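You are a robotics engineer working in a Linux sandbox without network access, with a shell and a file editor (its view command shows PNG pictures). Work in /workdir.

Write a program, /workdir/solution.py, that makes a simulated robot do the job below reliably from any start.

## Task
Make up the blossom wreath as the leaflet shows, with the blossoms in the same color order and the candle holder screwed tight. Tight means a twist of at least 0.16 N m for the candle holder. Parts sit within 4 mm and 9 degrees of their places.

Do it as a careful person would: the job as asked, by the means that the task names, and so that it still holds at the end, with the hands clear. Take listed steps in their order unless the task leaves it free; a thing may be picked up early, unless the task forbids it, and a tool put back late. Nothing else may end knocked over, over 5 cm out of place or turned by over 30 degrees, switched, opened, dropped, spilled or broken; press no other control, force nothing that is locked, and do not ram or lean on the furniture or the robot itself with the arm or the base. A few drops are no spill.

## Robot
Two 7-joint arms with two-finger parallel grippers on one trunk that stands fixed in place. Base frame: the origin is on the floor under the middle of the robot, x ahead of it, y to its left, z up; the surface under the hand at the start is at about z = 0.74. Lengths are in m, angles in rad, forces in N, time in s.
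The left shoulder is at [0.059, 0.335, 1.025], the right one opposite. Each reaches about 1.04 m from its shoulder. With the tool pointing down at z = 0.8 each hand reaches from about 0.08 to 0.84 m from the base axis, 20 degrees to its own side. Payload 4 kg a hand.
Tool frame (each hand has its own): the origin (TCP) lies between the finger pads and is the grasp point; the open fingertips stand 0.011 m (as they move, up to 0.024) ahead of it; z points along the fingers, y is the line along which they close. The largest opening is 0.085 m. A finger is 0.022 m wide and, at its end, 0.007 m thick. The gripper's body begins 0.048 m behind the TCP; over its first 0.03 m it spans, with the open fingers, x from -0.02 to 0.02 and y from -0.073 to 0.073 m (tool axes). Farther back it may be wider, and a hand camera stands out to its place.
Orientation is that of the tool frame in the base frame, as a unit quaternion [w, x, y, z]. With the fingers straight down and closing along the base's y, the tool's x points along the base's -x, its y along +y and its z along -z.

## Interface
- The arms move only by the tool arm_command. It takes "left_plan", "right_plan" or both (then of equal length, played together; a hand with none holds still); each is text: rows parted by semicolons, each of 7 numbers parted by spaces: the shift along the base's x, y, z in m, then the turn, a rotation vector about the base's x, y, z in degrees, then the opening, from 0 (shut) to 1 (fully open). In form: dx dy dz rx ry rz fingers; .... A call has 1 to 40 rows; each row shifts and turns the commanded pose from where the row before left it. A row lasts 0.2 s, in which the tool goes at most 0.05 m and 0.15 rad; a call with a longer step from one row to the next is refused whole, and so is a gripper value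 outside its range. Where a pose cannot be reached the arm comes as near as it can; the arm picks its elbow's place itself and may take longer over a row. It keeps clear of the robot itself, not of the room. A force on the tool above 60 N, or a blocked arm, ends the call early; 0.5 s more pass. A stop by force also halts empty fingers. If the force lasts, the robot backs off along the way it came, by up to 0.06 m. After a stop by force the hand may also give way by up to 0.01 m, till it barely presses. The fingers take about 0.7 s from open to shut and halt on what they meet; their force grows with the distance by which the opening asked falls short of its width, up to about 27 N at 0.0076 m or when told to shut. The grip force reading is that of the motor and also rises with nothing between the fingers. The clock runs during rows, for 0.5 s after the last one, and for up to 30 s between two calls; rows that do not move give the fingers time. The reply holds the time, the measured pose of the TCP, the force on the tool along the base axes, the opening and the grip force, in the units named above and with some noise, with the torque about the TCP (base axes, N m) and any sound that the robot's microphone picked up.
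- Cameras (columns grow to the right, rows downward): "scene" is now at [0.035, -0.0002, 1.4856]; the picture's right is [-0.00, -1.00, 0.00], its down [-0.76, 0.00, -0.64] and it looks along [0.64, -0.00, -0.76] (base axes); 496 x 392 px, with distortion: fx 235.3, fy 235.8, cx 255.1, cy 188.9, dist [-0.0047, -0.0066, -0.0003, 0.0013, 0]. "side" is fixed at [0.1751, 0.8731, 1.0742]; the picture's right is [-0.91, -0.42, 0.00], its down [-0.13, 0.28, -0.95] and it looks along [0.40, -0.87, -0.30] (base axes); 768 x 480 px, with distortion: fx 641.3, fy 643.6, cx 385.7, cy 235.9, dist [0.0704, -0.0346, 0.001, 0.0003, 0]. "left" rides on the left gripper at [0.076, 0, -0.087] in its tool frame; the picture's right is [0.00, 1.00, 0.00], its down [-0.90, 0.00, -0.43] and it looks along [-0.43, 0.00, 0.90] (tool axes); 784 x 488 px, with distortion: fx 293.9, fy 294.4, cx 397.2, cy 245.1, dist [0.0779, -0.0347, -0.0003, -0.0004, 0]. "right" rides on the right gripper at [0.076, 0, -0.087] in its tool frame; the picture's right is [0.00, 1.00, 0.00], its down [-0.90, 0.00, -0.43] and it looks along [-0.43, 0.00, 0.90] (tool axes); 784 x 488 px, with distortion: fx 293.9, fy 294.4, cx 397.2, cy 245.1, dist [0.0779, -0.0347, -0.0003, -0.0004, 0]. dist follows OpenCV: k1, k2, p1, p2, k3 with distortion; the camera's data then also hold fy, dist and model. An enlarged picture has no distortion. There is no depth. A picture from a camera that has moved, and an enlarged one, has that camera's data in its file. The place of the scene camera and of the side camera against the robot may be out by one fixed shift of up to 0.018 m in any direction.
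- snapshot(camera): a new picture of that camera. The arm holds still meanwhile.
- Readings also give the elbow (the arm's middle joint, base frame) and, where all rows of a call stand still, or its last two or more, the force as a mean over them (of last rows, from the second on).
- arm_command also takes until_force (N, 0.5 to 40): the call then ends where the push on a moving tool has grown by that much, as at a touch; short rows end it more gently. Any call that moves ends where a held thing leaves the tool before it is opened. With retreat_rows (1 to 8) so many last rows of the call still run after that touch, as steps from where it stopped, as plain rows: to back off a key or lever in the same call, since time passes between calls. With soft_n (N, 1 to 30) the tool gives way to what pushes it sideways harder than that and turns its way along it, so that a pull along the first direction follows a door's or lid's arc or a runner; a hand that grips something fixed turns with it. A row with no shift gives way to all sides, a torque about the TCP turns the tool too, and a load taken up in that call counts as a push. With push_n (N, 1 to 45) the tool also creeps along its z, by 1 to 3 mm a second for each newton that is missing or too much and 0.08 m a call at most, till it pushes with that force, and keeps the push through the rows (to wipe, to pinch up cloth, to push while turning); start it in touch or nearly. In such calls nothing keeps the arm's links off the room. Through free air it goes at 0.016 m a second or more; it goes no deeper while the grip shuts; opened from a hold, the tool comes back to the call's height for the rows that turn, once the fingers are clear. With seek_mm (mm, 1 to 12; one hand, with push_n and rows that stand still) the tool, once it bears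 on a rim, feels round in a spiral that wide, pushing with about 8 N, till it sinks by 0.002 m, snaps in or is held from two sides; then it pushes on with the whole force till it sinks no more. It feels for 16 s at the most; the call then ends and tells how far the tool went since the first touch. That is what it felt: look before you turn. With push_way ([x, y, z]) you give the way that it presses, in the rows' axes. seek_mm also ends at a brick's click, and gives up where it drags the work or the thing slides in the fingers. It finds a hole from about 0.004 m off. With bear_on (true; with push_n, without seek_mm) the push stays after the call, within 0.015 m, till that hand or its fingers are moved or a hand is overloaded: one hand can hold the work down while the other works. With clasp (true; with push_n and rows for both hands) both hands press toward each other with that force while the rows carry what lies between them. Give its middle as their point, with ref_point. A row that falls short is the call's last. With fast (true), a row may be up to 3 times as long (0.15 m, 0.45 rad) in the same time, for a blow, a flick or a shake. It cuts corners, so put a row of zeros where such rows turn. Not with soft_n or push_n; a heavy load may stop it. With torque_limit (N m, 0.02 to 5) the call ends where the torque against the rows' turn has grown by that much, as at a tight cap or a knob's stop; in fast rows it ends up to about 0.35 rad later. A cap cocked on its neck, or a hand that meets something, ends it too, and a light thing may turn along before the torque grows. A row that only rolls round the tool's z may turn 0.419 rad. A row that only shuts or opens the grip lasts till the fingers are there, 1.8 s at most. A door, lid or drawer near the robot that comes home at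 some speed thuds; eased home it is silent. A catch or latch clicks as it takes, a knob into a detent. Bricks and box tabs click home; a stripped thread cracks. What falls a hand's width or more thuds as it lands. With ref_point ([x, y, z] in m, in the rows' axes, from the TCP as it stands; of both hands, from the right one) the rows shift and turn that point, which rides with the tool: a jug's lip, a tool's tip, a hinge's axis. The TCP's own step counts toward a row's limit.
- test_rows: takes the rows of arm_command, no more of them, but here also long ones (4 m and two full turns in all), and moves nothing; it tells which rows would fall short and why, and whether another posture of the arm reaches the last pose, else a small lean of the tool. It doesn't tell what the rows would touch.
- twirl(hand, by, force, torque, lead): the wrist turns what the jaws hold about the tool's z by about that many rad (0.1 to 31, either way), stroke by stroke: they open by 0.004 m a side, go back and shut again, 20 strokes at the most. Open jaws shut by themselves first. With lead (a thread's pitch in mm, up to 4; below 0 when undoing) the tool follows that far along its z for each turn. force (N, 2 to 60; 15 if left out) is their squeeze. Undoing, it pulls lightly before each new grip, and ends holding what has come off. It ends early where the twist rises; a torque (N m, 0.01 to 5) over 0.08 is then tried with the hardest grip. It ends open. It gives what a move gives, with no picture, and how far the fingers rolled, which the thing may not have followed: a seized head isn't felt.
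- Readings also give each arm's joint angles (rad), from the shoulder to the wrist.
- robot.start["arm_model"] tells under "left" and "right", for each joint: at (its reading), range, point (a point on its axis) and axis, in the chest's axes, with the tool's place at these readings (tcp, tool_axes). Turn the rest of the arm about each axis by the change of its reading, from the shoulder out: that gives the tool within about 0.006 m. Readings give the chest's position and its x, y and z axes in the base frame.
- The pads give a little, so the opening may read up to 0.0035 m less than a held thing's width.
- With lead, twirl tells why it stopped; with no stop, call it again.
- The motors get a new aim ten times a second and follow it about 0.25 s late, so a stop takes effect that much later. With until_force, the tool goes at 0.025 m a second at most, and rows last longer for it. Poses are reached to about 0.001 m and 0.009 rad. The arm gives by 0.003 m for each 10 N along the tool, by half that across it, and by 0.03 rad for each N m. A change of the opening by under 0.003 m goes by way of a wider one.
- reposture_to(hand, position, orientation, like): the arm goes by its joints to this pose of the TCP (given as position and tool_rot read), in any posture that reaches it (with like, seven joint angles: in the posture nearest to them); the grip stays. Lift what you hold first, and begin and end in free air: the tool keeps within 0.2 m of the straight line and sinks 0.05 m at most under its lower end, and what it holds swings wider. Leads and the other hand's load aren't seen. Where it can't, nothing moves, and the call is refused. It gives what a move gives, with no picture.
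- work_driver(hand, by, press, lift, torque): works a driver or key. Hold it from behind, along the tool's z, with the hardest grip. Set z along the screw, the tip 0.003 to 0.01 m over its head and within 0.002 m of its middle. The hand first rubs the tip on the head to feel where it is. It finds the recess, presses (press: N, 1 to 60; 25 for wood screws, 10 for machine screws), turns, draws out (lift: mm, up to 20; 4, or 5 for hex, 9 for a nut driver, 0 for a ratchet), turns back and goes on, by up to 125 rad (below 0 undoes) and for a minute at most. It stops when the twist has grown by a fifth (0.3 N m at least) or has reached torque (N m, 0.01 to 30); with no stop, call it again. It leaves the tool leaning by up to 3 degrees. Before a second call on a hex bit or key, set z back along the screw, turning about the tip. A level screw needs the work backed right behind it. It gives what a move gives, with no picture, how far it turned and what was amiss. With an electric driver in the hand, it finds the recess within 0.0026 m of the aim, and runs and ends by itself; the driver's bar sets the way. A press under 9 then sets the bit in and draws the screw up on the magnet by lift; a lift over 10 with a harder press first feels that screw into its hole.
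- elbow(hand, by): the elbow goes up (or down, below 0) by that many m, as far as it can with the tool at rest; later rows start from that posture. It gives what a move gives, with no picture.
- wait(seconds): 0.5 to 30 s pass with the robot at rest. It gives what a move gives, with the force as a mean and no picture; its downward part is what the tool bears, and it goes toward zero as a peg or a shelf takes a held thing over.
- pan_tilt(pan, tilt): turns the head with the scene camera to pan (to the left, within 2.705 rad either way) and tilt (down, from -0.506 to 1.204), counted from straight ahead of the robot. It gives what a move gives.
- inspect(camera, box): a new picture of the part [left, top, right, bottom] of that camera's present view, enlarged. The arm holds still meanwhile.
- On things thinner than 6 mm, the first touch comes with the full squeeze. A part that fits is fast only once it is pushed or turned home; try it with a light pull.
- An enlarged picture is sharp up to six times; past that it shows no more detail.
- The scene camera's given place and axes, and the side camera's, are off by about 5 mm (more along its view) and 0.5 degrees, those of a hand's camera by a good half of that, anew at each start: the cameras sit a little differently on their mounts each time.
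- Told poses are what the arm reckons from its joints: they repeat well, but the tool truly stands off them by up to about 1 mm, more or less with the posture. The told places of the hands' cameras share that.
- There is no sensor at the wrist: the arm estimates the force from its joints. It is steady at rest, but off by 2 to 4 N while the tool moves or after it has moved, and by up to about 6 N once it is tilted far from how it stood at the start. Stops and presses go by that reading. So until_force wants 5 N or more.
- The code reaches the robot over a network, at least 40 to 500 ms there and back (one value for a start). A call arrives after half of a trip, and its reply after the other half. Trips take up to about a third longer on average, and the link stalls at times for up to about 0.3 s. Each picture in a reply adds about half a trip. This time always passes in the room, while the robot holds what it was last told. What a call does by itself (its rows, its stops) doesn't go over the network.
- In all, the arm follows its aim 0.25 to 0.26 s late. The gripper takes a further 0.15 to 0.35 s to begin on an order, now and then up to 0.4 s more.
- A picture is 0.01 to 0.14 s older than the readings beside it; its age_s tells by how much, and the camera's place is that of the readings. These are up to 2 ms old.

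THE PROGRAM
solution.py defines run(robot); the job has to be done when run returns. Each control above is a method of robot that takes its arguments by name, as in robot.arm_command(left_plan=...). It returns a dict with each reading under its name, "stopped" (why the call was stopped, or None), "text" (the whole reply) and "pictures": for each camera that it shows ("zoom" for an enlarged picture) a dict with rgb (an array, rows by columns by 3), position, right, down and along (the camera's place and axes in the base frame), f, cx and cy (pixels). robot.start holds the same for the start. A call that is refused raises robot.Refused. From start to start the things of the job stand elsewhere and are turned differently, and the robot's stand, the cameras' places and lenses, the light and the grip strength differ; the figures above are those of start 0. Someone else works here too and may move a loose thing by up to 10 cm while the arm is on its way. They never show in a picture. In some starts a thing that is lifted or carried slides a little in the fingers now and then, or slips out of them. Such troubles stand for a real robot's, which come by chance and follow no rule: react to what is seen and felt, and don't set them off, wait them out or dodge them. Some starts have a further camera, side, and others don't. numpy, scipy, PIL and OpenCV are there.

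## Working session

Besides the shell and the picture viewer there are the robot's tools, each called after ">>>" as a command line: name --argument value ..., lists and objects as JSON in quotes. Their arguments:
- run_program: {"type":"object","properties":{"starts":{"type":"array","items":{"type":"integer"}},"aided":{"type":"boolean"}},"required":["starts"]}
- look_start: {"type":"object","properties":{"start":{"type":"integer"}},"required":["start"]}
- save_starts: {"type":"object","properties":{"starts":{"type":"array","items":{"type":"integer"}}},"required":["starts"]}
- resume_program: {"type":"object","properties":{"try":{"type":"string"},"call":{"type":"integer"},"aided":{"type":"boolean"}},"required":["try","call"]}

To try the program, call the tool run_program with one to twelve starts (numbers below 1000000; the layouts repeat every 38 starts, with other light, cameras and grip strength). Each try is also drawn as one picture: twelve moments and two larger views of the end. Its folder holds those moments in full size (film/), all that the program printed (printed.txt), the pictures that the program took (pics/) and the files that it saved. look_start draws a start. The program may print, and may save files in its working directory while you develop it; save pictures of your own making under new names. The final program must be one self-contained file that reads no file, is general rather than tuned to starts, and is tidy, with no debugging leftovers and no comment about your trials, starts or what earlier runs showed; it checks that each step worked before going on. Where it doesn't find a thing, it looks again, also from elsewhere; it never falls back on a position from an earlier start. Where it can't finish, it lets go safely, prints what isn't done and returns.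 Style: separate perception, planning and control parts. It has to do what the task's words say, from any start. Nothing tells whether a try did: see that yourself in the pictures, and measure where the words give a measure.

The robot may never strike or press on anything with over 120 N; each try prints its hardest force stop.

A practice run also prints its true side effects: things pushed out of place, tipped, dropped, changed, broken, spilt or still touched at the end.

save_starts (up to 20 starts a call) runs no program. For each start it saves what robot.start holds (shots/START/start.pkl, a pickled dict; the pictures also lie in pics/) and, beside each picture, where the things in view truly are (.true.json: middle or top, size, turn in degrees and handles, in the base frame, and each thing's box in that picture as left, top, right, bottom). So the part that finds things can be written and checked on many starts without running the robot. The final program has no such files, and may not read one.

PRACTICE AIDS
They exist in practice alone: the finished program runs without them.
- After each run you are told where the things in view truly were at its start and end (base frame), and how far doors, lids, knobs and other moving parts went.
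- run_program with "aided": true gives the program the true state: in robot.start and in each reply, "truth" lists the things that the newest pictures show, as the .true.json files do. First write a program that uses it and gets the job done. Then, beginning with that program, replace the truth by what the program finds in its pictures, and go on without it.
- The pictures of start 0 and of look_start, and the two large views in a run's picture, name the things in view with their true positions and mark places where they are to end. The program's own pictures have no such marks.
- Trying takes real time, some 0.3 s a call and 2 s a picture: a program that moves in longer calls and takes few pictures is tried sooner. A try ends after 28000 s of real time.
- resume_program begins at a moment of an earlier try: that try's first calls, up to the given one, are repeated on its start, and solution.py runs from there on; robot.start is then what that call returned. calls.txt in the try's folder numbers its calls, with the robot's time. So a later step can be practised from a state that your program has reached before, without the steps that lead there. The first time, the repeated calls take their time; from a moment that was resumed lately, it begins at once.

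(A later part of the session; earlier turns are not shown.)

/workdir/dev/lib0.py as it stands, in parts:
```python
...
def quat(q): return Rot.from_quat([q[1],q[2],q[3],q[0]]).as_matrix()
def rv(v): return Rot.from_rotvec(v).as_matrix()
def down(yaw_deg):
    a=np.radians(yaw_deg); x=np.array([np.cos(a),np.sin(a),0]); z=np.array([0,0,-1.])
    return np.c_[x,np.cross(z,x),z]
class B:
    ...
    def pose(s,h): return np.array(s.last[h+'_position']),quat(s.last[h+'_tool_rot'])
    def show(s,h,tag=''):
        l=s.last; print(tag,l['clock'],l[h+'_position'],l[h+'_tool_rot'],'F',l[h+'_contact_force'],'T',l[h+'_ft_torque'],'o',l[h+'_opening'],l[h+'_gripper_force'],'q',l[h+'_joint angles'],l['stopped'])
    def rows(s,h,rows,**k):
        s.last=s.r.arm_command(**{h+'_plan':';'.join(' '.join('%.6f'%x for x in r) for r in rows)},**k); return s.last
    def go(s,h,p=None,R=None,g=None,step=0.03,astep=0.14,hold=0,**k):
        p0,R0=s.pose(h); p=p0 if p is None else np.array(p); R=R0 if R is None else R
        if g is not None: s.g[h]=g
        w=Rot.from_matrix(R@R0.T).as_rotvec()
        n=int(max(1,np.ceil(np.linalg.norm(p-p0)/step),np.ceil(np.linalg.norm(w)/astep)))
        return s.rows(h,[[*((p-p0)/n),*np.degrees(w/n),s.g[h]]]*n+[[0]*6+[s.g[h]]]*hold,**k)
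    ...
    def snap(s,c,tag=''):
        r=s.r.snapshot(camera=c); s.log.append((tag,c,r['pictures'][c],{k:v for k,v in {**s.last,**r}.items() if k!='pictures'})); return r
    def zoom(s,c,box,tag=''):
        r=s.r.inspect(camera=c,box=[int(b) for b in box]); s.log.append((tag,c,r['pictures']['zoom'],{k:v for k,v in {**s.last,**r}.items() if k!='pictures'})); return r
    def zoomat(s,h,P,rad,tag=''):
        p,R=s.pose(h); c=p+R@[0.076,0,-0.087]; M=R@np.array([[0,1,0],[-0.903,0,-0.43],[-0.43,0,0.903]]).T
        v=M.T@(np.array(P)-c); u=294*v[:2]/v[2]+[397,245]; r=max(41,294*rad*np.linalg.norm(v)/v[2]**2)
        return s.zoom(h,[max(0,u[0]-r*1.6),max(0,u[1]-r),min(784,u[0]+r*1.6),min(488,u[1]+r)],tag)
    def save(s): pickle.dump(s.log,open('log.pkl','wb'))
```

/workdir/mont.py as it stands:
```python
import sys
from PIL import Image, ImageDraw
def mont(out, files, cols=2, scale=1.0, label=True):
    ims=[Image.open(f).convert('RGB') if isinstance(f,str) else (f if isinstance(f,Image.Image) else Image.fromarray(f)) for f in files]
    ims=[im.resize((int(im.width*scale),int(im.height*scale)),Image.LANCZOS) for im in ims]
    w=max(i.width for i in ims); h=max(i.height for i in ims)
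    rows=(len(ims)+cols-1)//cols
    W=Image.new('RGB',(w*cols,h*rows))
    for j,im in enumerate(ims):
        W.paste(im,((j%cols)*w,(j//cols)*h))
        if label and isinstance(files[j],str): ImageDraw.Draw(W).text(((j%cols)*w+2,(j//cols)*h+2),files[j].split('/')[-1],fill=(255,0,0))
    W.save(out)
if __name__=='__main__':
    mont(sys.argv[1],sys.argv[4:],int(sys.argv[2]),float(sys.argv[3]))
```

>>> run_program --starts '[0]' --aided true

```text
start 0: the program ran to its end; ended at 74 s after 60 calls; force stops 0; side effects: none; picture: runs/003_start0/film.png
truly, at the start (base frame, m): wreath base middle [0.554, 0.056, 0.764], turned -90.0 degrees; ring quarter middle [0.43, 0.382, 0.757], turned 0.0 degrees; ring quarter middle [0.506, 0.381, 0.757], turned 0.0 degrees; ring quarter middle [0.582, 0.381, 0.757], turned 0.0 degrees; ring quarter middle [0.658, 0.38, 0.757], turned 0.0 degrees; blossom pick middle [0.364, -0.041, 0.762], turned -101.0 degrees; leaf pick middle [0.419, -0.236, 0.769], turned -61.0 degrees; blossom pick middle [0.497, -0.319, 0.772], turned -32.0 degrees; blossom pick middle [0.618, -0.398, 0.762], turned 37.0 degrees; leaf pick middle [0.501, -0.147, 0.769], turned 26.0 degrees; blossom pick middle [0.578, -0.149, 0.772], turned 55.0 degrees; blossom pick middle [0.577, -0.234, 0.772], turned 84.0 degrees; leaf pick middle [0.657, -0.146, 0.769], turned 113.0 degrees; blossom pick middle [0.375, -0.328, 0.759], turned -123.0 degrees; blossom pick middle [0.489, -0.403, 0.762], turned 34.0 degrees; leaf pick middle [0.697, -0.302, 0.762], turned -82.0 degrees
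truly, at the end (base frame, m): wreath base middle [0.554, 0.056, 0.764], turned -90.0 degrees; ring quarter middle [0.43, 0.382, 0.757], turned 0.0 degrees; ring quarter middle [0.506, 0.381, 0.757], turned 0.0 degrees; ring quarter middle [0.582, 0.381, 0.757], turned 0.0 degrees; ring quarter middle [0.658, 0.38, 0.757], turned 0.0 degrees; blossom pick middle [0.364, -0.041, 0.762], turned -101.0 degrees; leaf pick middle [0.419, -0.236, 0.769], turned -61.0 degrees; blossom pick middle [0.497, -0.319, 0.772], turned -32.0 degrees; blossom pick middle [0.618, -0.398, 0.762], turned 37.0 degrees; leaf pick middle [0.501, -0.147, 0.769], turned 26.0 degrees; blossom pick middle [0.578, -0.149, 0.772], turned 55.0 degrees; blossom pick middle [0.577, -0.234, 0.772], turned 84.0 degrees; leaf pick middle [0.657, -0.146, 0.769], turned 113.0 degrees; blossom pick middle [0.375, -0.328, 0.759], turned -123.0 degrees; blossom pick middle [0.489, -0.403, 0.762], turned 34.0 degrees; leaf pick middle [0.697, -0.302, 0.762], turned -82.0 degrees
-0.188, 1.314, 0.162] None
 28.6 [0.5406, 0.3803, 0.9012] [-0.197, 0.98, -0.001, 0.003] F [-0.9, 0.6, 0.3] T [0.02, -0.18, 0.07] o 0.0851 0.1 q [0.478, 0.62, 0.531, 1.646, 0.12, 0.953, -0.099] None
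 31.1 [0.5397, 0.3801, 0.8999] [0.198, 0.98, 0.001, -0.003] F [-0.7, 0.5, -1.0] T [-0.1, -0.09, 0.01] o 0.0851 0.1 q [-0.251, 0.639, 0.147, 1.534, -0.494, 1.183, 0.614] None
 33.5 [0.5404, 0.3799, 0.8993] [0.003, 0.969, -0.001, 0.249] F [-0.7, 1.4, -1.3] T [-0.14, -0.16, -0.11] o 0.0851 0.1 q [-0.01, 0.349, 0.187, 2.143, -0.766, 0.216, 0.888] None
t 25.729862689971924
dish 36.3 [0.4194, 0.2348, 0.9005] [-0.003, 1.0, 0.0, 0.0] F [0.5, 0.4, 0.4] T [-0.1, 0.08, 0.09] o 0.0851 0.0 q [0.733, 0.374, 0.623, 1.988, -0.278, 0.866, 0.038] None
dish 40.0 [0.421, 0.2345, 0.9004] [-0.003, 0.707, -0.707, 0.0] F [-0.5, 0.7, -0.7] T [-0.22, -0.1, 0.07] o 0.0851 0.1 q [0.442, 0.34, 0.234, 1.976, -0.098, 0.834, 1.417] None
cup 43.7 [0.5043, 0.2413, 0.9003] [0.003, 1.0, -0.002, 0.0] F [-0.3, 0.2, -0.8] T [-0.01, -0.02, -0.03] o 0.0851 0.0 q [0.595, 0.538, 0.602, 1.726, -0.36, 0.99, 0.145] None
cup 47.4 [0.5063, 0.2393, 0.9002] [-0.001, 0.709, -0.705, 0.0] F [-1.4, -0.6, -0.6] T [0.11, -0.2, 0.08] o 0.0851 0.0 q [0.342, 0.499, 0.209, 1.707, -0.12, 0.948, 1.478] None
candle 51.1 [0.5895, 0.2287, 0.9002] [-0.002, 1.0, -0.001, 0.002] F [-1.6, 0.0, 0.2] T [-0.03, -0.21, 0.05] o 0.0851 0.1 q [0.515, 0.71, 0.583, 1.405, -0.403, 1.143, 0.124] None
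candle 54.8 [0.5903, 0.2278, 0.9001] [0.001, -0.707, 0.708, 0.002] F [-0.8, 0.9, -0.6] T [-0.15, -0.18, 0.01] o 0.0851 0.1 q [0.3, 0.672, 0.192, 1.384, -0.127, 1.1, 1.482] None
glass 58.6 [0.6595, 0.2397, 0.9005] [0.001, 1.0, -0.001, 0.001] F [-1.4, 0.5, -0.8] T [-0.14, -0.15, 0.09] o 0.0851 0.1 q [0.401, 0.86, 0.572, 1.094, -0.443, 1.3, 0.122] None
glass 62.3 [0.6599, 0.2399, 0.9005] [0.0, 0.709, -0.705, 0.0] F [0.2, 0.2, -0.9] T [-0.05, -0.1, 0.11] o 0.0851 0.1 q [0.241, 0.826, 0.204, 1.079, -0.157, 1.253, 1.513] None
 65.2 [0.5537, 0.0555, 0.9195] [0.0, -0.706, 0.708, -0.001] F [-0.5, 0.9, 0.0] T [-0.12, -0.04, 0.11] o 0.0851 0.0 q [0.621, 0.707, 0.22, 1.251, -0.15, 1.197, 1.175] None
 69.0 [0.5537, 0.0553, 0.9197] [0.003, 1.0, 0.0, 0.001] F [-0.7, 1.7, -0.5] T [-0.22, -0.11, 0.08] o 0.0851 0.1 q [0.805, 0.747, 0.586, 1.264, -0.412, 1.246, -0.215] None
 72.9 [0.5544, 0.0569, 0.9194] [0.003, 0.707, 0.707, -0.002] F [-0.6, 0.0, -0.6] T [-0.04, 0.07, 0.11] o 0.0851 0.1 q [0.963, 0.845, 0.96, 1.274, -0.684, 1.353, -1.6] None
t 53.310354709625244
```

```bash
cd /workdir; R=runs/003_start0; ls $R; head -c 4500 $R/printed.txt | cut -c1-600; ls $R/pics | grep png | tr '\n' ' '; python3 mont.py v/a.png 2 1 $(ls $R/pics/*zoom.png | tail -8)
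```

```text
calls.txt
film
film.png
log.pkl
pics
printed.txt
solution.py
/workdir/runs/003_start0
 1.6 [0.5055, 0.3599, 1.0305] [0.0, 0.0, 1.0, -0.001] F [0.2, -0.6, -1.1] T [0.08, 0.02, 0.0] o 0.0851 0.1 q [-0.503, 0.421, -0.651, 1.468, 0.255, 1.34, 2.978] None
 2.4 [0.5056, 0.3595, 1.0304] [0.0, 0.0, 1.0, 0.0] F [0.1, 0.0, -0.5] T [0.06, -0.01, -0.02] o 0.0851 0.0 q [-0.501, 0.421, -0.651, 1.466, 0.257, 1.34, 2.974] None
 3.5 [0.5056, 0.3595, 1.0305] [0.0, 0.0, 1.0, 0.0] F [0.1, 0.0, -0.5] T [0.07, 0.01, -0.02] o 0.0851 0.0 q [-0.501, 0.421, -0.651, 1.466, 0.257, 1.34, 2.974] None
taken dict_keys(['stopped', 'text', 'taken', 'truth', 'pictures'])
{'stopped': None, 'text': 'left hand would fall short: row 1, 2 (row 1: joint 6, 7 at its end (1 is at the shoulder); short by 0.001 m and 2.618 rad; no clear posture reaches the last pose from here)', 'left hand would fall short': 'row 1, 2 (row 1: joint 6, 7 at its end (1 is at the shoulder); short by 0.001 m and 2.618 rad; no clear posture reaches the last pose from here)', 'truth': [{'name': 'wreath base', 'centre': [0.554, 0.056, 0.764], 'size': [0.27, 0.27, 0.032], 'yaw': -90.0, 'tilt': 0, 'foot_top_z': [0.748, 0.779]}, {'name': 'ring quarter', 'centre': [0.43, 0.382, 0.757], 'size': [0.
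t 2.87308931350708
180 6.1 [0.5395, 0.38, 0.8802] [0.0, 0.0, 1.0, 0.0] F [0.0, -0.1, -0.6] T [0.04, 0.07, -0.01] o 0.0851 0.0 q [-0.459, 0.656, -0.567, 1.616, 0.403, 0.99, 2.902] None
240 9.0 [0.5406, 0.3798, 0.8799] [-0.001, -0.501, 0.865, 0.0] F [0.2, 0.1, -0.4] T [-0.08, 0.06, 0.08] o 0.0851 0.0 q [-0.3, 0.607, -0.302, 1.618, 0.209, 0.951, 2.018] None
300 11.9 [0.5398, 0.3795, 0.8798] [-0.001, 0.865, -0.502, -0.002] F [-1.0, -0.6, -0.1] T [0.15, -0.2, 0.09] o 0.0851 0.0 q [-0.11, 0.579, -0.01, 1.63, 0.01, 0.932, 1.147] None
0 14.9 [0.5397, 0.3809, 0.8798] [0.0, 1.0, 0.001, 0.003] F [-0.1, 0.4, -0.2] T [-0.1, -0.12, -0.02] o 0.0851 0.0 q [0.058, 0.581, 0.255, 1.644, -0.173, 0.935, 0.258] None
60 17.8 [0.5395, 0.3798, 0.8796] [0.0, 0.866, 0.499, -0.003] F [-0.9, 0.8, -0.1] T [-0.18, -0.18, 0.23] o 0.0851 0.2 q [0.239, 0.621, 0.546, 1.642, -0.372, 0.99, -0.614] None
120 20.7 [0.5405, 0.3799, 0.8806] [0.0, 0.501, 0.866, 0.001] F [-0.1, 0.6, -1.0] T [-0.12, 0.05, -0.01] o 0.0851 0.0 q [0.394, 0.681, 0.812, 1.651, -0.552, 1.051, -1.508] None
 23.6 [0.4995, 0.4201, 0.9803] [0.001, 0.865, 0.502, 0.001] F [-1.4, 0.1, -0.9] T [0.08, -0.24, -0.09] o 0.0851 0.2 q [0.232, 0.428, 0.639, 1.607, -0.271, 1.194, 
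000_left.png 000_right.png 000_scene.png 000_side.png 004_left.png 008_left.png 010_left.png 013_left.png 015_left.png 018_left.png 020_left.png 023_left.png 025_left.png 028_left.png 030_left.png 032_left.png 035_zoom.png 037_zoom.png 040_zoom.png 042_zoom.png 045_zoom.png 047_zoom.png 050_zoom.png 052_zoom.png 055_left.png 056_zoom.png 058_left.png 059_zoom.png 062_left.png 063_zoom.png 064_zoom.png 065_zoom.png 066_zoom.png 067_zoom.png 068_zoom.png 069_zoom.png 070_zoom.png 071_zoom.png 
```

View /workdir/v/a.png

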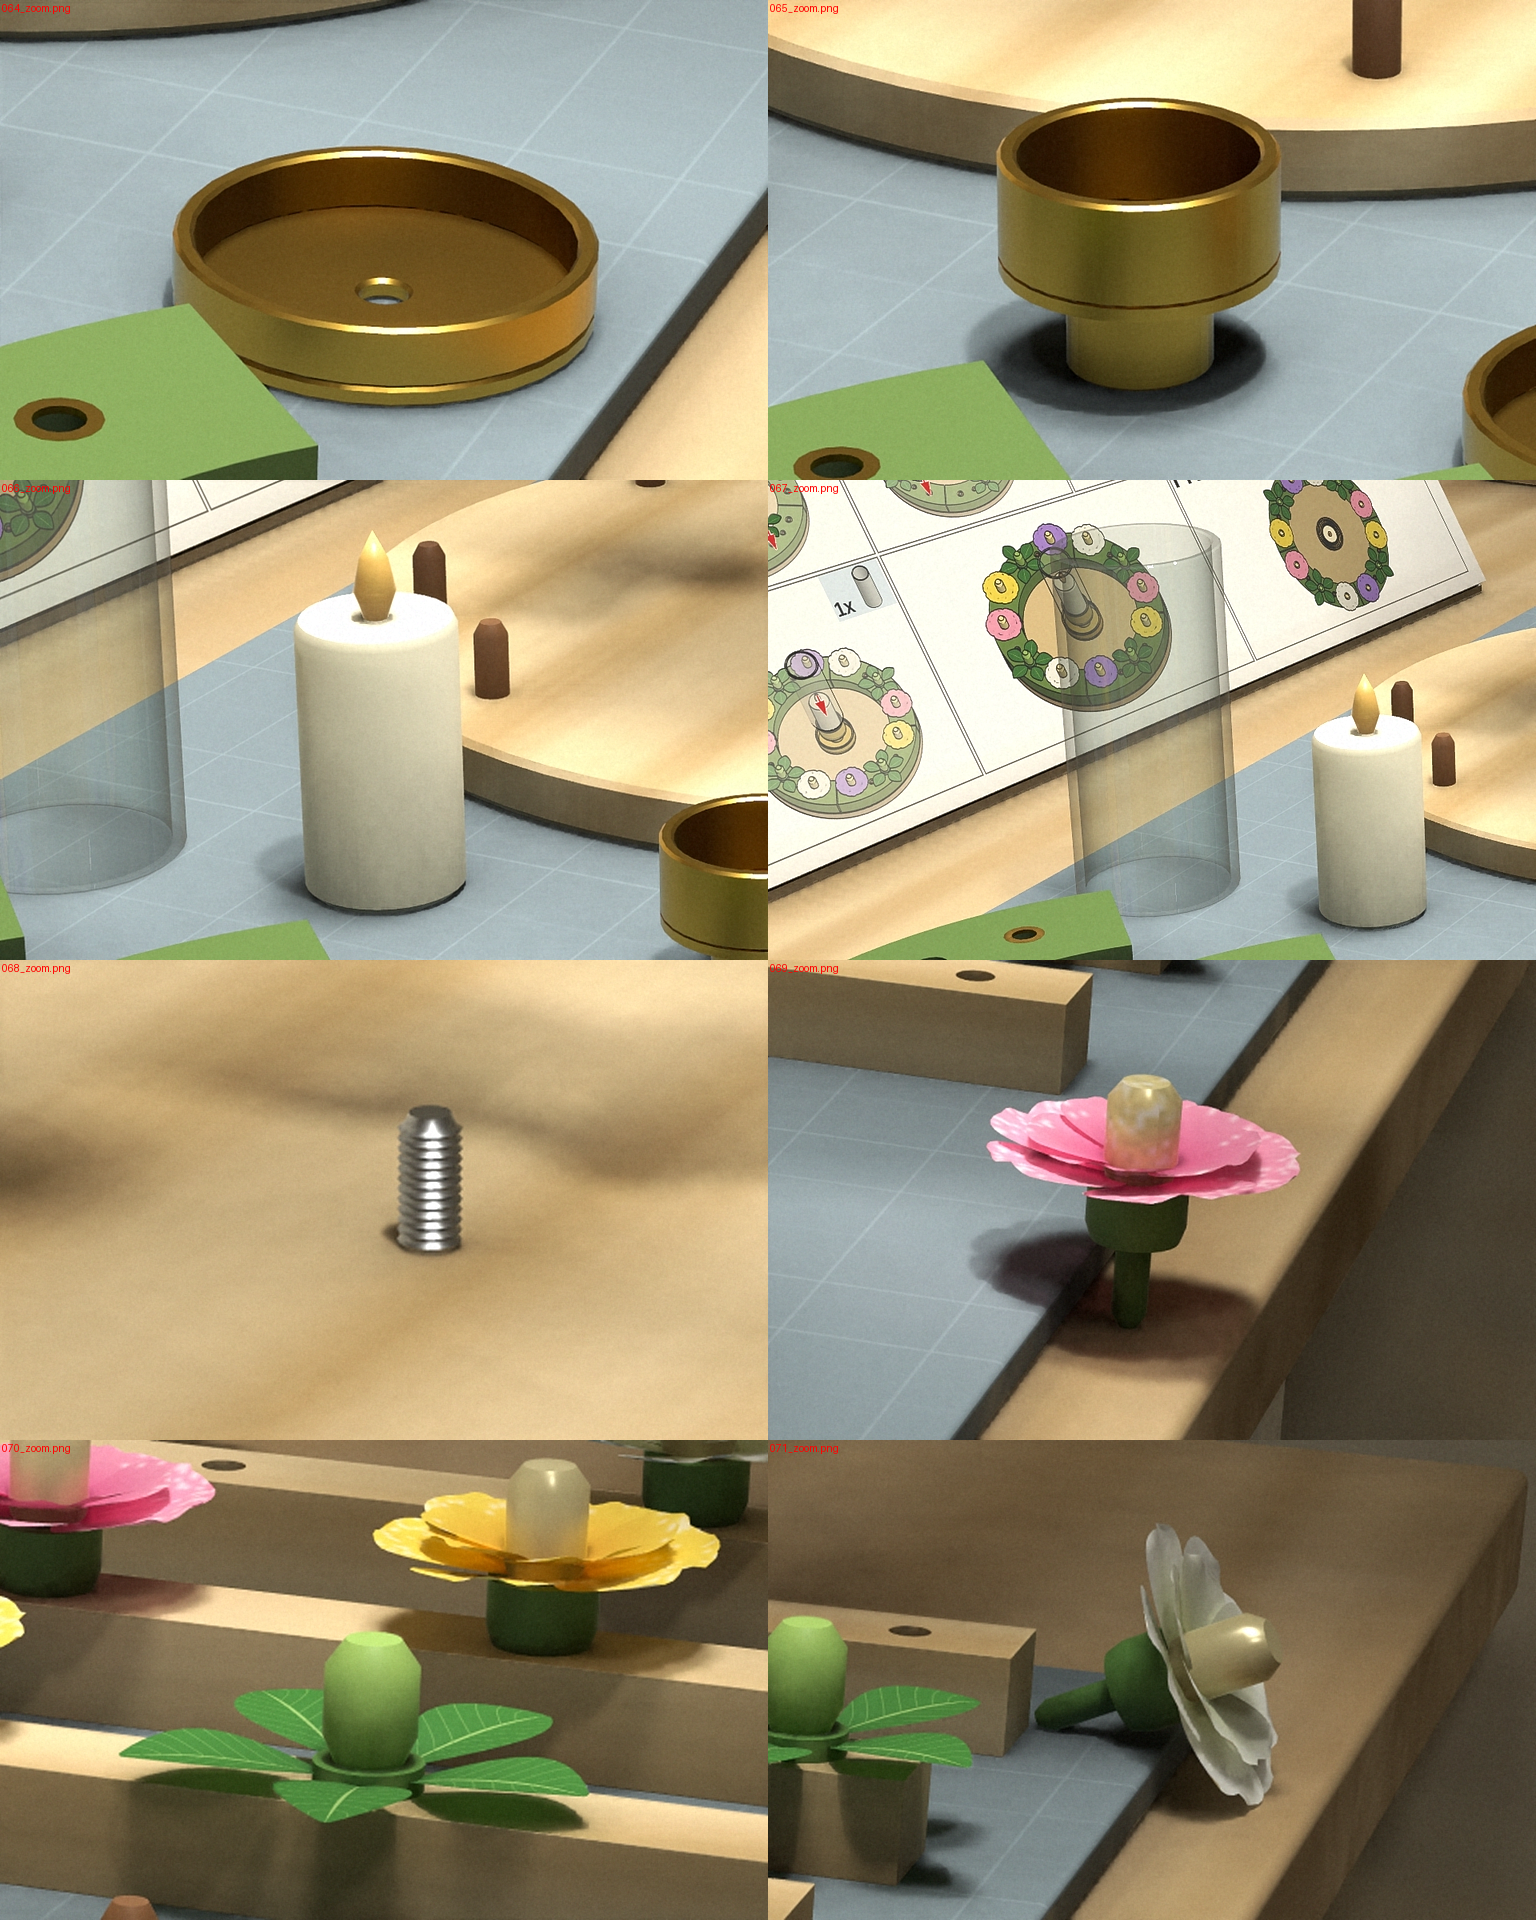

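```bash
cd /workdir; R=runs/003_start0/pics; python3 mont.py v/a.png 2 0.9 $R/015_left.png $R/058_left.png $R/035_zoom.png $R/040_zoom.png $R/045_zoom.png $R/050_zoom.png $R/052_zoom.png $R/059_zoom.png
```

```text
(no output)
```

View /workdir/v/a.png

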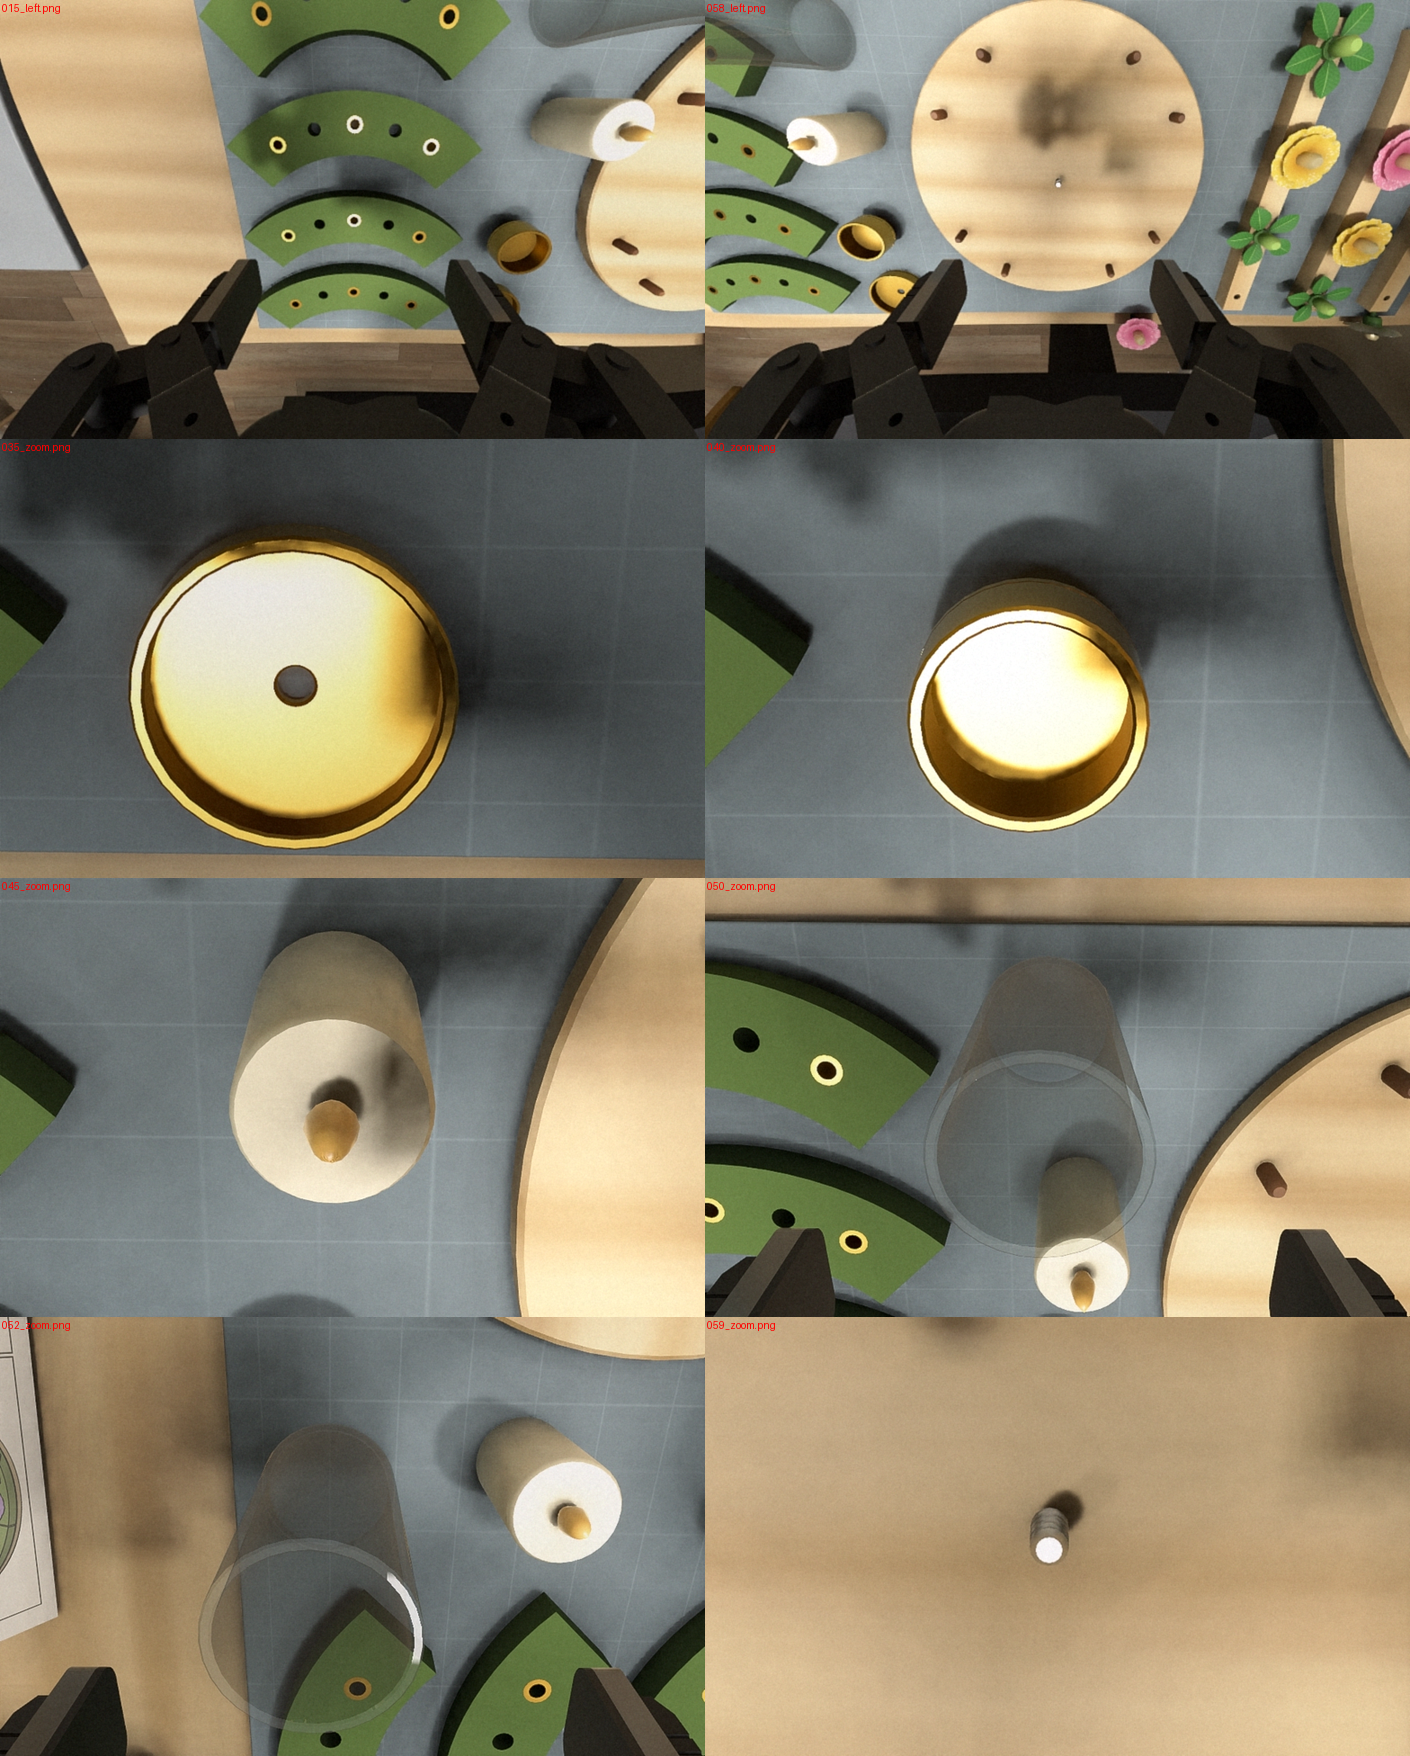

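```bash
cd /workdir; cat > dev/cal0.py <<'E'
import sys; sys.path.insert(0,'dev')
from lib0 import *
import cv2
from scipy.optimize import least_squares
np.set_printoptions(precision=4,suppress=True,linewidth=200)
for i in range(0,20,3):
    d=pickle.load(open(f'shots/{i}/start.pkl','rb'))
    for h in('left','right'):
        p=d['pictures'][h]; R=quat(d[h+'_tool_rot']); print(i,h,R.T@(p['position']-d[h+'_position']),R.T@p['along'],R.T@p['right'],p['f'],p['fy'],p['cx'],p['cy'],p['dist'])
log=pickle.load(open('runs/003_start0/log.pkl','rb'))
for t,c,p,l in log[:8]:
    R=quat(l['left_tool_rot']); print(R.T@(p['position']-l['left_position']),R.T@p['along'],R.T@p['right'])
# holes
H=[]
for cx,cy in((0.43,0.382),(0.506,0.381),(0.582,0.381),(0.658,0.38)):
    for a in(-30,-15,0,15,30): H.append([cx-0.1005+0.114*np.cos(np.radians(a)),cy+0.114*np.sin(np.radians(a)),0.766])
H=np.array(H)
def proj(p,X,m=np.zeros(6)):
    M=np.c_[p['right'],p['down'],p['along']]; c=p['position']+M@m[:3]; M=M@rv(m[3:6])
    K=np.array([[p['f'],0,p['cx']],[0,p.get('fy',p['f']),p['cy']],[0,0,1]])
    if len(m)>6: K[0,0]*=1+m[6];K[1,1]*=1+m[7];K[0,2]+=m[8];K[1,2]+=m[9]
    return cv2.projectPoints(((X-c)@M).reshape(-1,1,3),np.zeros(3),np.zeros(3),K,p.get('dist',np.zeros(5)))[0][:,0]
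V=[p for t,c,p,l in log if t=='cal']
m=np.zeros(6)
for it in range(3):
    obs=[]
    for vi,p in enumerate(V):
        for j,h in enumerate(H):
            g=np.arange(-40,41)*(0.0003 if it==0 else 0.0002)
            X=h+np.stack([*np.meshgrid(g,g),np.zeros((81,81))],-1).reshape(-1,3)
            u=proj(p,X,m).reshape(81,81,2).astype(np.float32)
            if u.min()<0 or u[...,0].max()>783 or u[...,1].max()>487: continue
            im=cv2.remap(p['rgb'],u,None,cv2.INTER_LINEAR).astype(float)
            G=im[...,1]; bg=np.median(G)
            if np.median(im[...,1]-im[...,2])<20: continue
            n,lab,st,cen=cv2.connectedComponentsWithStats((G<0.6*bg).astype(np.uint8))
            for k in range(1,n):
                a=st[k,4]*(g[1]-g[0])**2*1e6
                if 12<a<80 and st[k,0]>0 and st[k,1]>0 and st[k,0]+st[k,2]<81 and st[k,1]+st[k,3]<81:
                    P=h+np.r_[(cen[k]-40)*(g[1]-g[0]),0]; obs.append((vi,j,proj(p,P[None],m)[0],a))
    def res(x,n=6):
        Hh=x[n:].reshape(-1,3); return np.concatenate([proj(V[vi],Hh[j:j+1],x[:n])[0]-u for vi,j,u,a in obs])
    s=least_squares(res,np.r_[m,H.ravel()],loss='soft_l1',f_scale=0.3,x_scale=0.001); m=s.x[:6]; H=s.x[6:].reshape(-1,3)
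    print(len(obs),m,np.median(abs(s.fun)),s.fun.std())
print(H)
for vi in range(len(V)): 
    r=s.fun.reshape(-1,2)[[o[0]==vi for o in obs]]; print(vi,len(r),r.mean(0),r.std(0))
for q in H.reshape(4,5,3): print(np.linalg.norm(q[:,None]-q[None],axis=2)[[0,0,1,2,0,1,2,3],[4,2,3,4,1,2,3,4]])
print([np.sqrt(np.median([o[3] for o in obs if o[1]%5==k])/np.pi) for k in range(5)])
s=least_squares(res,np.r_[m,0,0,0,0,H.ravel()],loss='soft_l1',f_scale=0.3,x_scale='jac',args=(10,)); print(s.x[:10],np.median(abs(s.fun)),s.fun.std(),s.x[12::3].mean())
E
python3 dev/cal0.py
```

```text
0 left [ 0.0752 -0.0005 -0.0859] [-0.4296  0.0003  0.903 ] [-0.0007  1.     -0.0007] 293.9 294.4 397.2 245.1 [ 0.0779 -0.0347 -0.0003 -0.0004  0.    ]
0 right [ 0.0768  0.0013 -0.0866] [-0.4305  0.0007  0.9026] [-0.0007  1.     -0.001 ] 293.9 294.4 397.2 245.1 [ 0.0779 -0.0347 -0.0003 -0.0004  0.    ]
3 left [ 0.0774 -0.0007 -0.0861] [-0.4321  0.0014  0.9018] [ 0.001   1.     -0.0011] 293.9 294.4 397.2 245.1 [ 0.0779 -0.0347 -0.0003 -0.0004  0.    ]
3 right [ 0.0749 -0.     -0.0867] [-0.4312 -0.      0.9023] [-0.0002  1.     -0.0001] 293.9 294.4 397.2 245.1 [ 0.0779 -0.0347 -0.0003 -0.0004  0.    ]
6 left [ 0.0772 -0.0008 -0.0863] [-0.4302 -0.0006  0.9027] [-0.0007  1.      0.0003] 293.9 294.4 397.2 245.1 [ 0.0779 -0.0347 -0.0003 -0.0004  0.    ]
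6 right [ 0.0757 -0.0001 -0.0866] [-0.431  -0.0008  0.9024] [-0.0009  1.      0.0005] 293.9 294.4 397.2 245.1 [ 0.0779 -0.0347 -0.0003 -0.0004  0.    ]
9 left [ 0.0772  0.0005 -0.086 ] [-0.4298 -0.002   0.9029] [-0.0008  1.      0.002 ] 293.9 294.4 397.2 245.1 [ 0.0779 -0.0347 -0.0003 -0.0004  0.    ]
9 right [ 0.0762 -0.0013 -0.0866] [-0.43   -0.0026  0.9029] [-0.0021  1.      0.0017] 293.9 294.4 397.2 245.1 [ 0.0779 -0.0347 -0.0003 -0.0004  0.    ]
12 left [ 0.077   0.0002 -0.0861] [-0.4316 -0.0016  0.9021] [-0.0007  1.      0.0013] 293.9 294.4 397.2 245.1 [ 0.0779 -0.0347 -0.0003 -0.0004  0.    ]
12 right [ 0.0759 -0.0011 -0.0865] [-0.4309 -0.0019  0.9024] [0.0004 1.     0.0023] 293.9 294.4 397.2 245.1 [ 0.0779 -0.0347 -0.0003 -0.0004  0.    ]
15 left [ 0.0751 -0.0003 -0.0862] [-0.4299 -0.0014  0.9029] [-0.0014  1.      0.0009] 293.9 294.4 397.2 245.1 [ 0.0779 -0.0347 -0.0003 -0.0004  0.    ]
15 right [ 0.0769  0.0009 -0.0868] [-0.4295 -0.0006  0.903 ] [-0.0006  1.      0.0003] 293.9 294.4 397.2 245.1 [ 0.0779 -0.0347 -0.0003 -0.0004  0.    ]
18 left [ 0.0757  0.0009 -0.0863] [-0.4292 -0.0007  0.9032] [-0.0002  1.      0.0006] 293.9 294.4 397.2 245.1 [ 0.0779 -0.0347 -0.0003 -0.0004  0.    ]
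18 right [ 0.0775 -0.0003 -0.0865] [-0.4293 -0.0006  0.9032] [-0.0019  1.     -0.0002] 293.9 294.4 397.2 245.1 [ 0.0779 -0.0347 -0.0003 -0.0004  0.    ]
[ 0.0752 -0.0007 -0.0859] [-0.4298  0.0005  0.9029] [-0.0003  1.     -0.0007]
[ 0.075  -0.0006 -0.0863] [-0.4295  0.0005  0.9031] [-0.0006  1.     -0.0009]
[ 0.0764 -0.0015 -0.0861] [-0.4308  0.0012  0.9025] [-0.0005  1.0001 -0.0015]
[ 0.0772 -0.001  -0.0862] [-0.4296 -0.0004  0.903 ] [0.0006 1.     0.0007]
[ 0.0777  0.0007 -0.0859] [-0.4319 -0.0017  0.9019] [-0.0009  1.      0.0015]
[ 0.0765  0.0016 -0.0861] [-0.4291 -0.0015  0.9033] [-0.0012  1.      0.0012]
[ 0.0752  0.0005 -0.0862] [-0.4288  0.0009  0.9035] [-0.0001  1.     -0.001 ]
[ 0.0766  0.0014 -0.086 ] [-0.4298 -0.0001  0.903 ] [-0.0006  1.     -0.0002]
197 [ 0.0011  0.0023 -0.0014  0.0009  0.0045 -0.0009] 0.10969423225766661 0.2187463972464648
203 [ 0.0011  0.0023 -0.0013  0.001   0.0045 -0.0009] 0.11480892418657618 0.23011005854095437
203 [ 0.0012  0.0023 -0.0013  0.001   0.0045 -0.0009] 0.11521514237510644 0.22977807964882574
[[0.4287 0.3254 0.7658]
 [0.4399 0.3525 0.7652]
 [0.4444 0.3819 0.7657]
 [0.4407 0.4114 0.7654]
 [0.4297 0.4388 0.7659]
 [0.5047 0.3247 0.7658]
 [0.5164 0.352  0.7658]
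 [0.5204 0.3813 0.7657]
 [0.5169 0.4106 0.7658]
 [0.5057 0.4382 0.7657]
 [0.5807 0.324  0.7657]
 [0.5922 0.3513 0.7657]
 [0.5964 0.3806 0.7657]
 [0.5927 0.41   0.7658]
 [0.5817 0.4374 0.7658]
 [0.6566 0.3233 0.7657]
 [0.6682 0.3507 0.7656]
 [0.6724 0.38   0.7657]
 [0.6687 0.4094 0.7656]
 [0.6576 0.4368 0.7658]]
0 20 [-0.0071 -0.0762] [0.2205 0.2752]
1 19 [0.1522 0.364 ] [0.1928 0.1502]
2 20 [ 0.0519 -0.109 ] [0.2085 0.1217]
3 15 [ 0.0116 -0.0877] [0.0902 0.0747]
4 20 [-0.4061  0.1813] [0.1508 0.0972]
5 19 [ 0.0023 -0.0251] [0.2705 0.2006]
6 20 [0.1731 0.0416] [0.0964 0.0842]
7 20 [ 0.1257 -0.0676] [0.0762 0.3479]
8 15 [ 0.0851 -0.1235] [0.0652 0.1048]
9 15 [ 0.0055 -0.0842] [0.1385 0.1291]
10 20 [-0.1134 -0.0564] [0.1382 0.1372]
[0.1135 0.0587 0.0589 0.0587 0.0294 0.0298 0.0297 0.0295]
[0.1135 0.0587 0.0587 0.0587 0.0297 0.0296 0.0295 0.0297]
[0.1134 0.0588 0.0587 0.0587 0.0296 0.0296 0.0296 0.0296]
[0.1134 0.0588 0.0587 0.0587 0.0297 0.0296 0.0296 0.0296]
[np.float64(3.120942568716054), np.float64(4.474560519309172), np.float64(2.940288507740648), np.float64(4.480958337283828), np.float64(3.0066594033278236)]
[ 0.0009  0.0022 -0.0006  0.0029  0.0021 -0.0006 -0.0034 -0.0038 -1.0668 -0.6789] 0.09444669414180851 0.20185792872824979 0.7656844482470315
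```

```bash
cd /workdir; cat >> dev/cal0.py <<'E'
print('=====')
d=pickle.load(open(f'shots/0/start.pkl','rb')); am=d['arm_model']['left']
def fk(q):
    R=np.eye(3);t=np.zeros(3)
    for i in range(7):
        Ri=rv(np.array(am['axis'][i])/np.linalg.norm(am['axis'][i])*(q[i]-am['at'][i])); pt=np.array(am['point'][i])
        t=t+R@(pt-Ri@pt); R=R@Ri
    return R@am['tcp']+t, R@np.array(am['tool_axes']).T
a=np.arcsin(0.4302); M0=np.array([[0,1,0],[-np.cos(a),0,-np.sin(a)],[-np.sin(a),0,np.cos(a)]]).T
for t,c,p,l in log:
    if c!='left' or t=='stud': continue
    R=quat(l['left_tool_rot']); Rc=np.c_[p['right'],p['down'],p['along']]@M0.T
    f,Rf=fk(l['left_joint angles'])
    print(np.array(l['left_position']), 'cam-tcp',1000*(p['position']-Rc@[0.0763,0,-0.0866]-l['left_position']).round(4), 1000*Rot.from_matrix(Rc@R.T).as_rotvec().round(4),'fk',1000*(f+l['chest position']-l['left_position']).round(4),1000*Rot.from_matrix(Rf@Rc.T).as_rotvec().round(4),l['chest position'])
import copy
L=[l for t,c,p,l in log if t=='cal']; V0=copy.deepcopy(V)
for k in (-1,0,0.5,1,2):
  for p,p0,l in zip(V,V0,L):
    Rc=np.c_[p['right'],p['down'],p['along']]@M0.T
    p['position']=p0['position']+k*(np.array(l['left_position'])+Rc@[0.0763,0,-0.0866]-p0['position'])
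  s=least_squares(res,np.r_[m,0,0,0,0,H.ravel()],loss='soft_l1',f_scale=0.3,x_scale='jac',args=(10,)); print(k,s.x[:10],np.median(abs(s.fun)),s.fun.std(),s.x[10:].reshape(-1,3)[2], np.linalg.norm(s.x[10:13]-s.x[22:25]))
E
python3 dev/cal0.py | sed -n '/=====/,$p'
```

```text
=====
[0.5056 0.3595 1.0305] cam-tcp [ 1.1 -0.7 -0.7] [ 0.7  0.4 -0.3] fk [ 0.3 -0.2  0.2] [-1.  -1.1  1.6] [0.0, -0.0001, 1.0247]
[0.5395 0.38   0.8802] cam-tcp [ 1.2 -0.6 -0.4] [ 0.9  0.8 -0.6] fk [-0.1 -0.2 -0.3] [-0.6  0.7  1.8] [0.0, -0.0001, 1.0247]
[0.5406 0.3798 0.8799] cam-tcp [ 1.2 -0.7 -0.5] [ 1.4  1.  -0.5] fk [-0.2  0.1 -0.2] [-1.3 -0.1  0.8] [0.0, -0.0001, 1.0247]
[0.5398 0.3795 0.8798] cam-tcp [ 1.4 -0.3 -0.4] [-0.2 -0.9  0.5] fk [ 0.5 -0.3  0.3] [-0.9 -1.7 -0. ] [0.0, -0.0001, 1.0247]
[0.5397 0.3809 0.8798] cam-tcp [ 1.3 -0.5 -0.5] [ 1.5  1.9 -0.9] fk [-0.1 -0.4 -0.4] [-1.   0.6  0.5] [0.0, -0.0001, 1.0247]
[0.5395 0.3798 0.8796] cam-tcp [ 1.4 -0.5 -0.6] [ 1.6  0.4 -1.2] fk [-0.1  0.1 -0.2] [-1.7  0.   2.6] [0.0, -0.0001, 1.0247]
[0.5405 0.3799 0.8806] cam-tcp [ 1.  -0.5 -0.5] [ 1.9 -0.1 -0.1] fk [0.  0.5 0.3] [-1.1 -0.7  3.6] [0.0, -0.0001, 1.0247]
[0.4995 0.4201 0.9803] cam-tcp [ 1.4 -0.4 -0.6] [ 0.3 -0.4 -0.5] fk [ 0.3 -0.3 -0.5] [-0.2  0.6  0.7] [0.0, -0.0001, 1.0247]
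[0.6005 0.3398 0.9794] cam-tcp [ 1.1 -0.4 -0.6] [ 0.3 -0.2 -0.6] fk [ 0.   0.5 -0.3] [ 0.7 -0.2  1.2] [0.0, -0.0001, 1.0247]
[0.5406 0.3803 0.9012] cam-tcp [ 1.  -0.4 -0.5] [ 0.3  0.2 -2.1] fk [-0.3  0.6  0.2] [-0.7 -0.3  1.9] [0.0, -0.0001, 1.0247]
[0.5397 0.3801 0.8999] cam-tcp [ 0.9 -0.6 -0.6] [ 1.3  1.3 -2.6] fk [ 0.4 -0.5  0.2] [-1.3 -1.3  1.3] [0.0, -0.0001, 1.0247]
[0.5404 0.3799 0.8993] cam-tcp [ 0.9 -0.5 -0.3] [ 1.6  1.6 -0.2] fk [0.4 0.1 0.1] [ 0.4 -1.   1.1] [0.0, -0.0001, 1.0247]
[0.4194 0.2348 0.9005] cam-tcp [ 0.9 -0.4 -0.5] [ 0.1  0.7 -0. ] fk [-0.3 -0.  -0.2] [-1.7  0.5  1.8] [0.0, -0.0001, 1.0247]
[0.421  0.2345 0.9004] cam-tcp [ 1.3 -0.5 -0.6] [ 1.  1. -1.] fk [-0.1 -0.6 -0.1] [-1.  -0.1 -0.2] [0.0, -0.0001, 1.0247]
[0.5043 0.2413 0.9003] cam-tcp [ 1.3 -0.7 -0.2] [ 1.7 -0.  -1. ] fk [-0.2 -0.1 -0.4] [-0.1  1.2  2.1] [0.0, -0.0001, 1.0247]
[0.5063 0.2393 0.9002] cam-tcp [ 1.3 -0.8 -0.6] [ 1.8  0.3 -1.4] fk [-0.1 -0.2 -0.1] [-1.2  0.8  1.1] [0.0, -0.0001, 1.0247]
[0.5895 0.2287 0.9002] cam-tcp [ 1.1 -0.3 -0.4] [-0.2  1.1 -0.3] fk [-0.2 -0.1  0.1] [-1.8 -0.3  1. ] [0.0, -0.0001, 1.0247]
[0.5903 0.2278 0.9001] cam-tcp [ 1.1 -0.7 -0.8] [ 1.6  0.2 -2.1] fk [-0.1  0.4 -0.3] [ 0.4 -0.2  1.5] [0.0, -0.0001, 1.0247]
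[0.6595 0.2397 0.9005] cam-tcp [ 1.1 -0.4 -0.4] [ 0.5  1.1 -0. ] fk [-0.2  0.3  0.1] [-1.6 -0.1  2.5] [0.0, -0.0001, 1.0247]
[0.6599 0.2399 0.9005] cam-tcp [ 1.1 -0.6 -0.5] [ 1.6  0.6 -0.5] fk [-0.7 -0.6 -0.9] [-0.9  1.8  0.9] [0.0, -0.0001, 1.0247]
[0.5537 0.0555 0.9195] cam-tcp [ 1.3 -0.5 -0.3] [ 3.  -0.3  0.3] fk [ 0.9  0.4 -0.3] [-0.2 -1.5  0.6] [0.0, -0.0001, 1.0247]
[0.5537 0.0553 0.9197] cam-tcp [ 1.6 -0.2 -0.5] [ 2.2  1.  -0.3] fk [-0.   0.1 -0.6] [-0.5  1.   1.6] [0.0, -0.0001, 1.0247]
[0.5544 0.0569 0.9194] cam-tcp [ 0.9 -0.7 -0.7] [ 1.3  0.8 -0.7] fk [-0.4 -0.4 -0.7] [ 0.4  1.  -0.5] [0.0, -0.0001, 1.0247]
-1 [ 0.0011  0.0021 -0.0002  0.0036  0.0011  0.0007 -0.0039 -0.0034 -1.1794 -1.145 ] 0.1692818023683671 0.3277716209253613 [0.4458 0.3816 0.7654] 0.1133633164990222
0 [ 0.0009  0.0022 -0.0006  0.0029  0.0021 -0.0006 -0.0034 -0.0038 -1.0668 -0.6789] 0.09444669414180851 0.20185792872824979 [0.4444 0.3819 0.7657] 0.11353106319175828
0.5 [ 0.0008  0.0024 -0.0008  0.0026  0.0026 -0.001  -0.0031 -0.0039 -1.0041 -0.4495] 0.08956493349002415 0.1771015081404587 [0.4437 0.3821 0.7659] 0.11360935833402902
1 [ 0.0008  0.0025 -0.0011  0.0024  0.0031 -0.0014 -0.0029 -0.0041 -0.9345 -0.2154] 0.09316412031085974 0.19329652165590883 [0.443  0.3824 0.7661] 0.11369070912814844
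2 [ 0.0006  0.0027 -0.0014  0.002   0.0043 -0.002  -0.0032 -0.0052 -0.7208  0.2296] 0.17244437482543162 0.3103542661703035 [0.4416 0.3828 0.7664] 0.1139099863643345
```

```bash
cd /workdir; cat dev/lib0.py > solution.py; cat >> solution.py <<'E'
def aim(b,h,P,yaw,lean,dist):
    # camera at azimuth yaw, lean deg off vertical, looking at P
    R=down(yaw); R=rv(-R[:,1]*np.radians(lean-20))@R
    d=np.array([np.cos(np.radians(yaw))*np.sin(np.radians(lean)),np.sin(np.radians(yaw))*np.sin(np.radians(lean)),np.cos(np.radians(lean))])
    p=np.array(P)+dist*d-R@[0.076,0,-0.087]
    assert p[2]>0.825,p
    b.go(h,p,R,hold=2); b.show(h,(yaw,lean))
def run(robot):
    b=B(robot)
    b.rows('left',[[0,0.04,0,0,0,8,1]]*6); b.show('left')
    h='right'
    p0,_=b.pose(h); c=p0.copy()
    for d in ([0.03,0,0],[0,0.03,0],[0.0005,0,0],[0.0005,0,0],[0.0005,0,0],[-0.0003,0,0],[-0.0003,0,0],[-0.0003,0,0],[0,-0.0005,0],[0,-0.0005,0],[0,0,-0.005],[0,0,-0.005],[0,0,-0.005],[0,0,-0.005],[0,0,0.01],[0,0,-0.01],[0,0,0],[0,0,0],[-0.04,0,0],[0,0,0],[0,0,0]):
        b.rows(h,[[*d,0,0,0,1]]); c+=d; print(d,((b.pose(h)[0]-c)*1000).round(1),b.last['right_tool_rot'])
    for yaw,z in ((180,0.95),(270,0.90),(0,0.95),(90,0.90)):
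        R=down(yaw); b.go(h,np.array([0.554,0.056,z])-R[:,0]*0.02,R,hold=2); b.show(h); b.snap(h,'base'); b.zoom(h,[150,0,640,305],'basez')
    for yaw,lean in ((45,45),(0,-15),(-90,45)):
        aim(b,h,[0.554,0.056,0.77],yaw,lean,0.26);  b.snap(h,'base'); b.zoom(h,[150,30,640,335],'basez')
        for a in (30,150,240): b.zoomat(h,[0.554+0.1135*np.cos(np.radians(a)),0.056+0.1135*np.sin(np.radians(a)),0.77],0.02,'peg')
    for n,P in (('leaf',[0.419,-0.236,0.772]),('blossom',[0.489,-0.403,0.772])):
        seq=[(-150,0),(-150,50),(-80,50),(-10,50),(60,50),(110,35)]
        for yaw,lean in seq if n=='leaf' else seq[::-1]:
            aim(b,h,P,yaw,lean,0.2 if lean else 0.21); b.zoomat(h,P,0.036 if n=='leaf' else 0.028,n)
    b.zoom(h,[0,0,784,488],'full')
    b.save()
E
```

```text
(no output)
```

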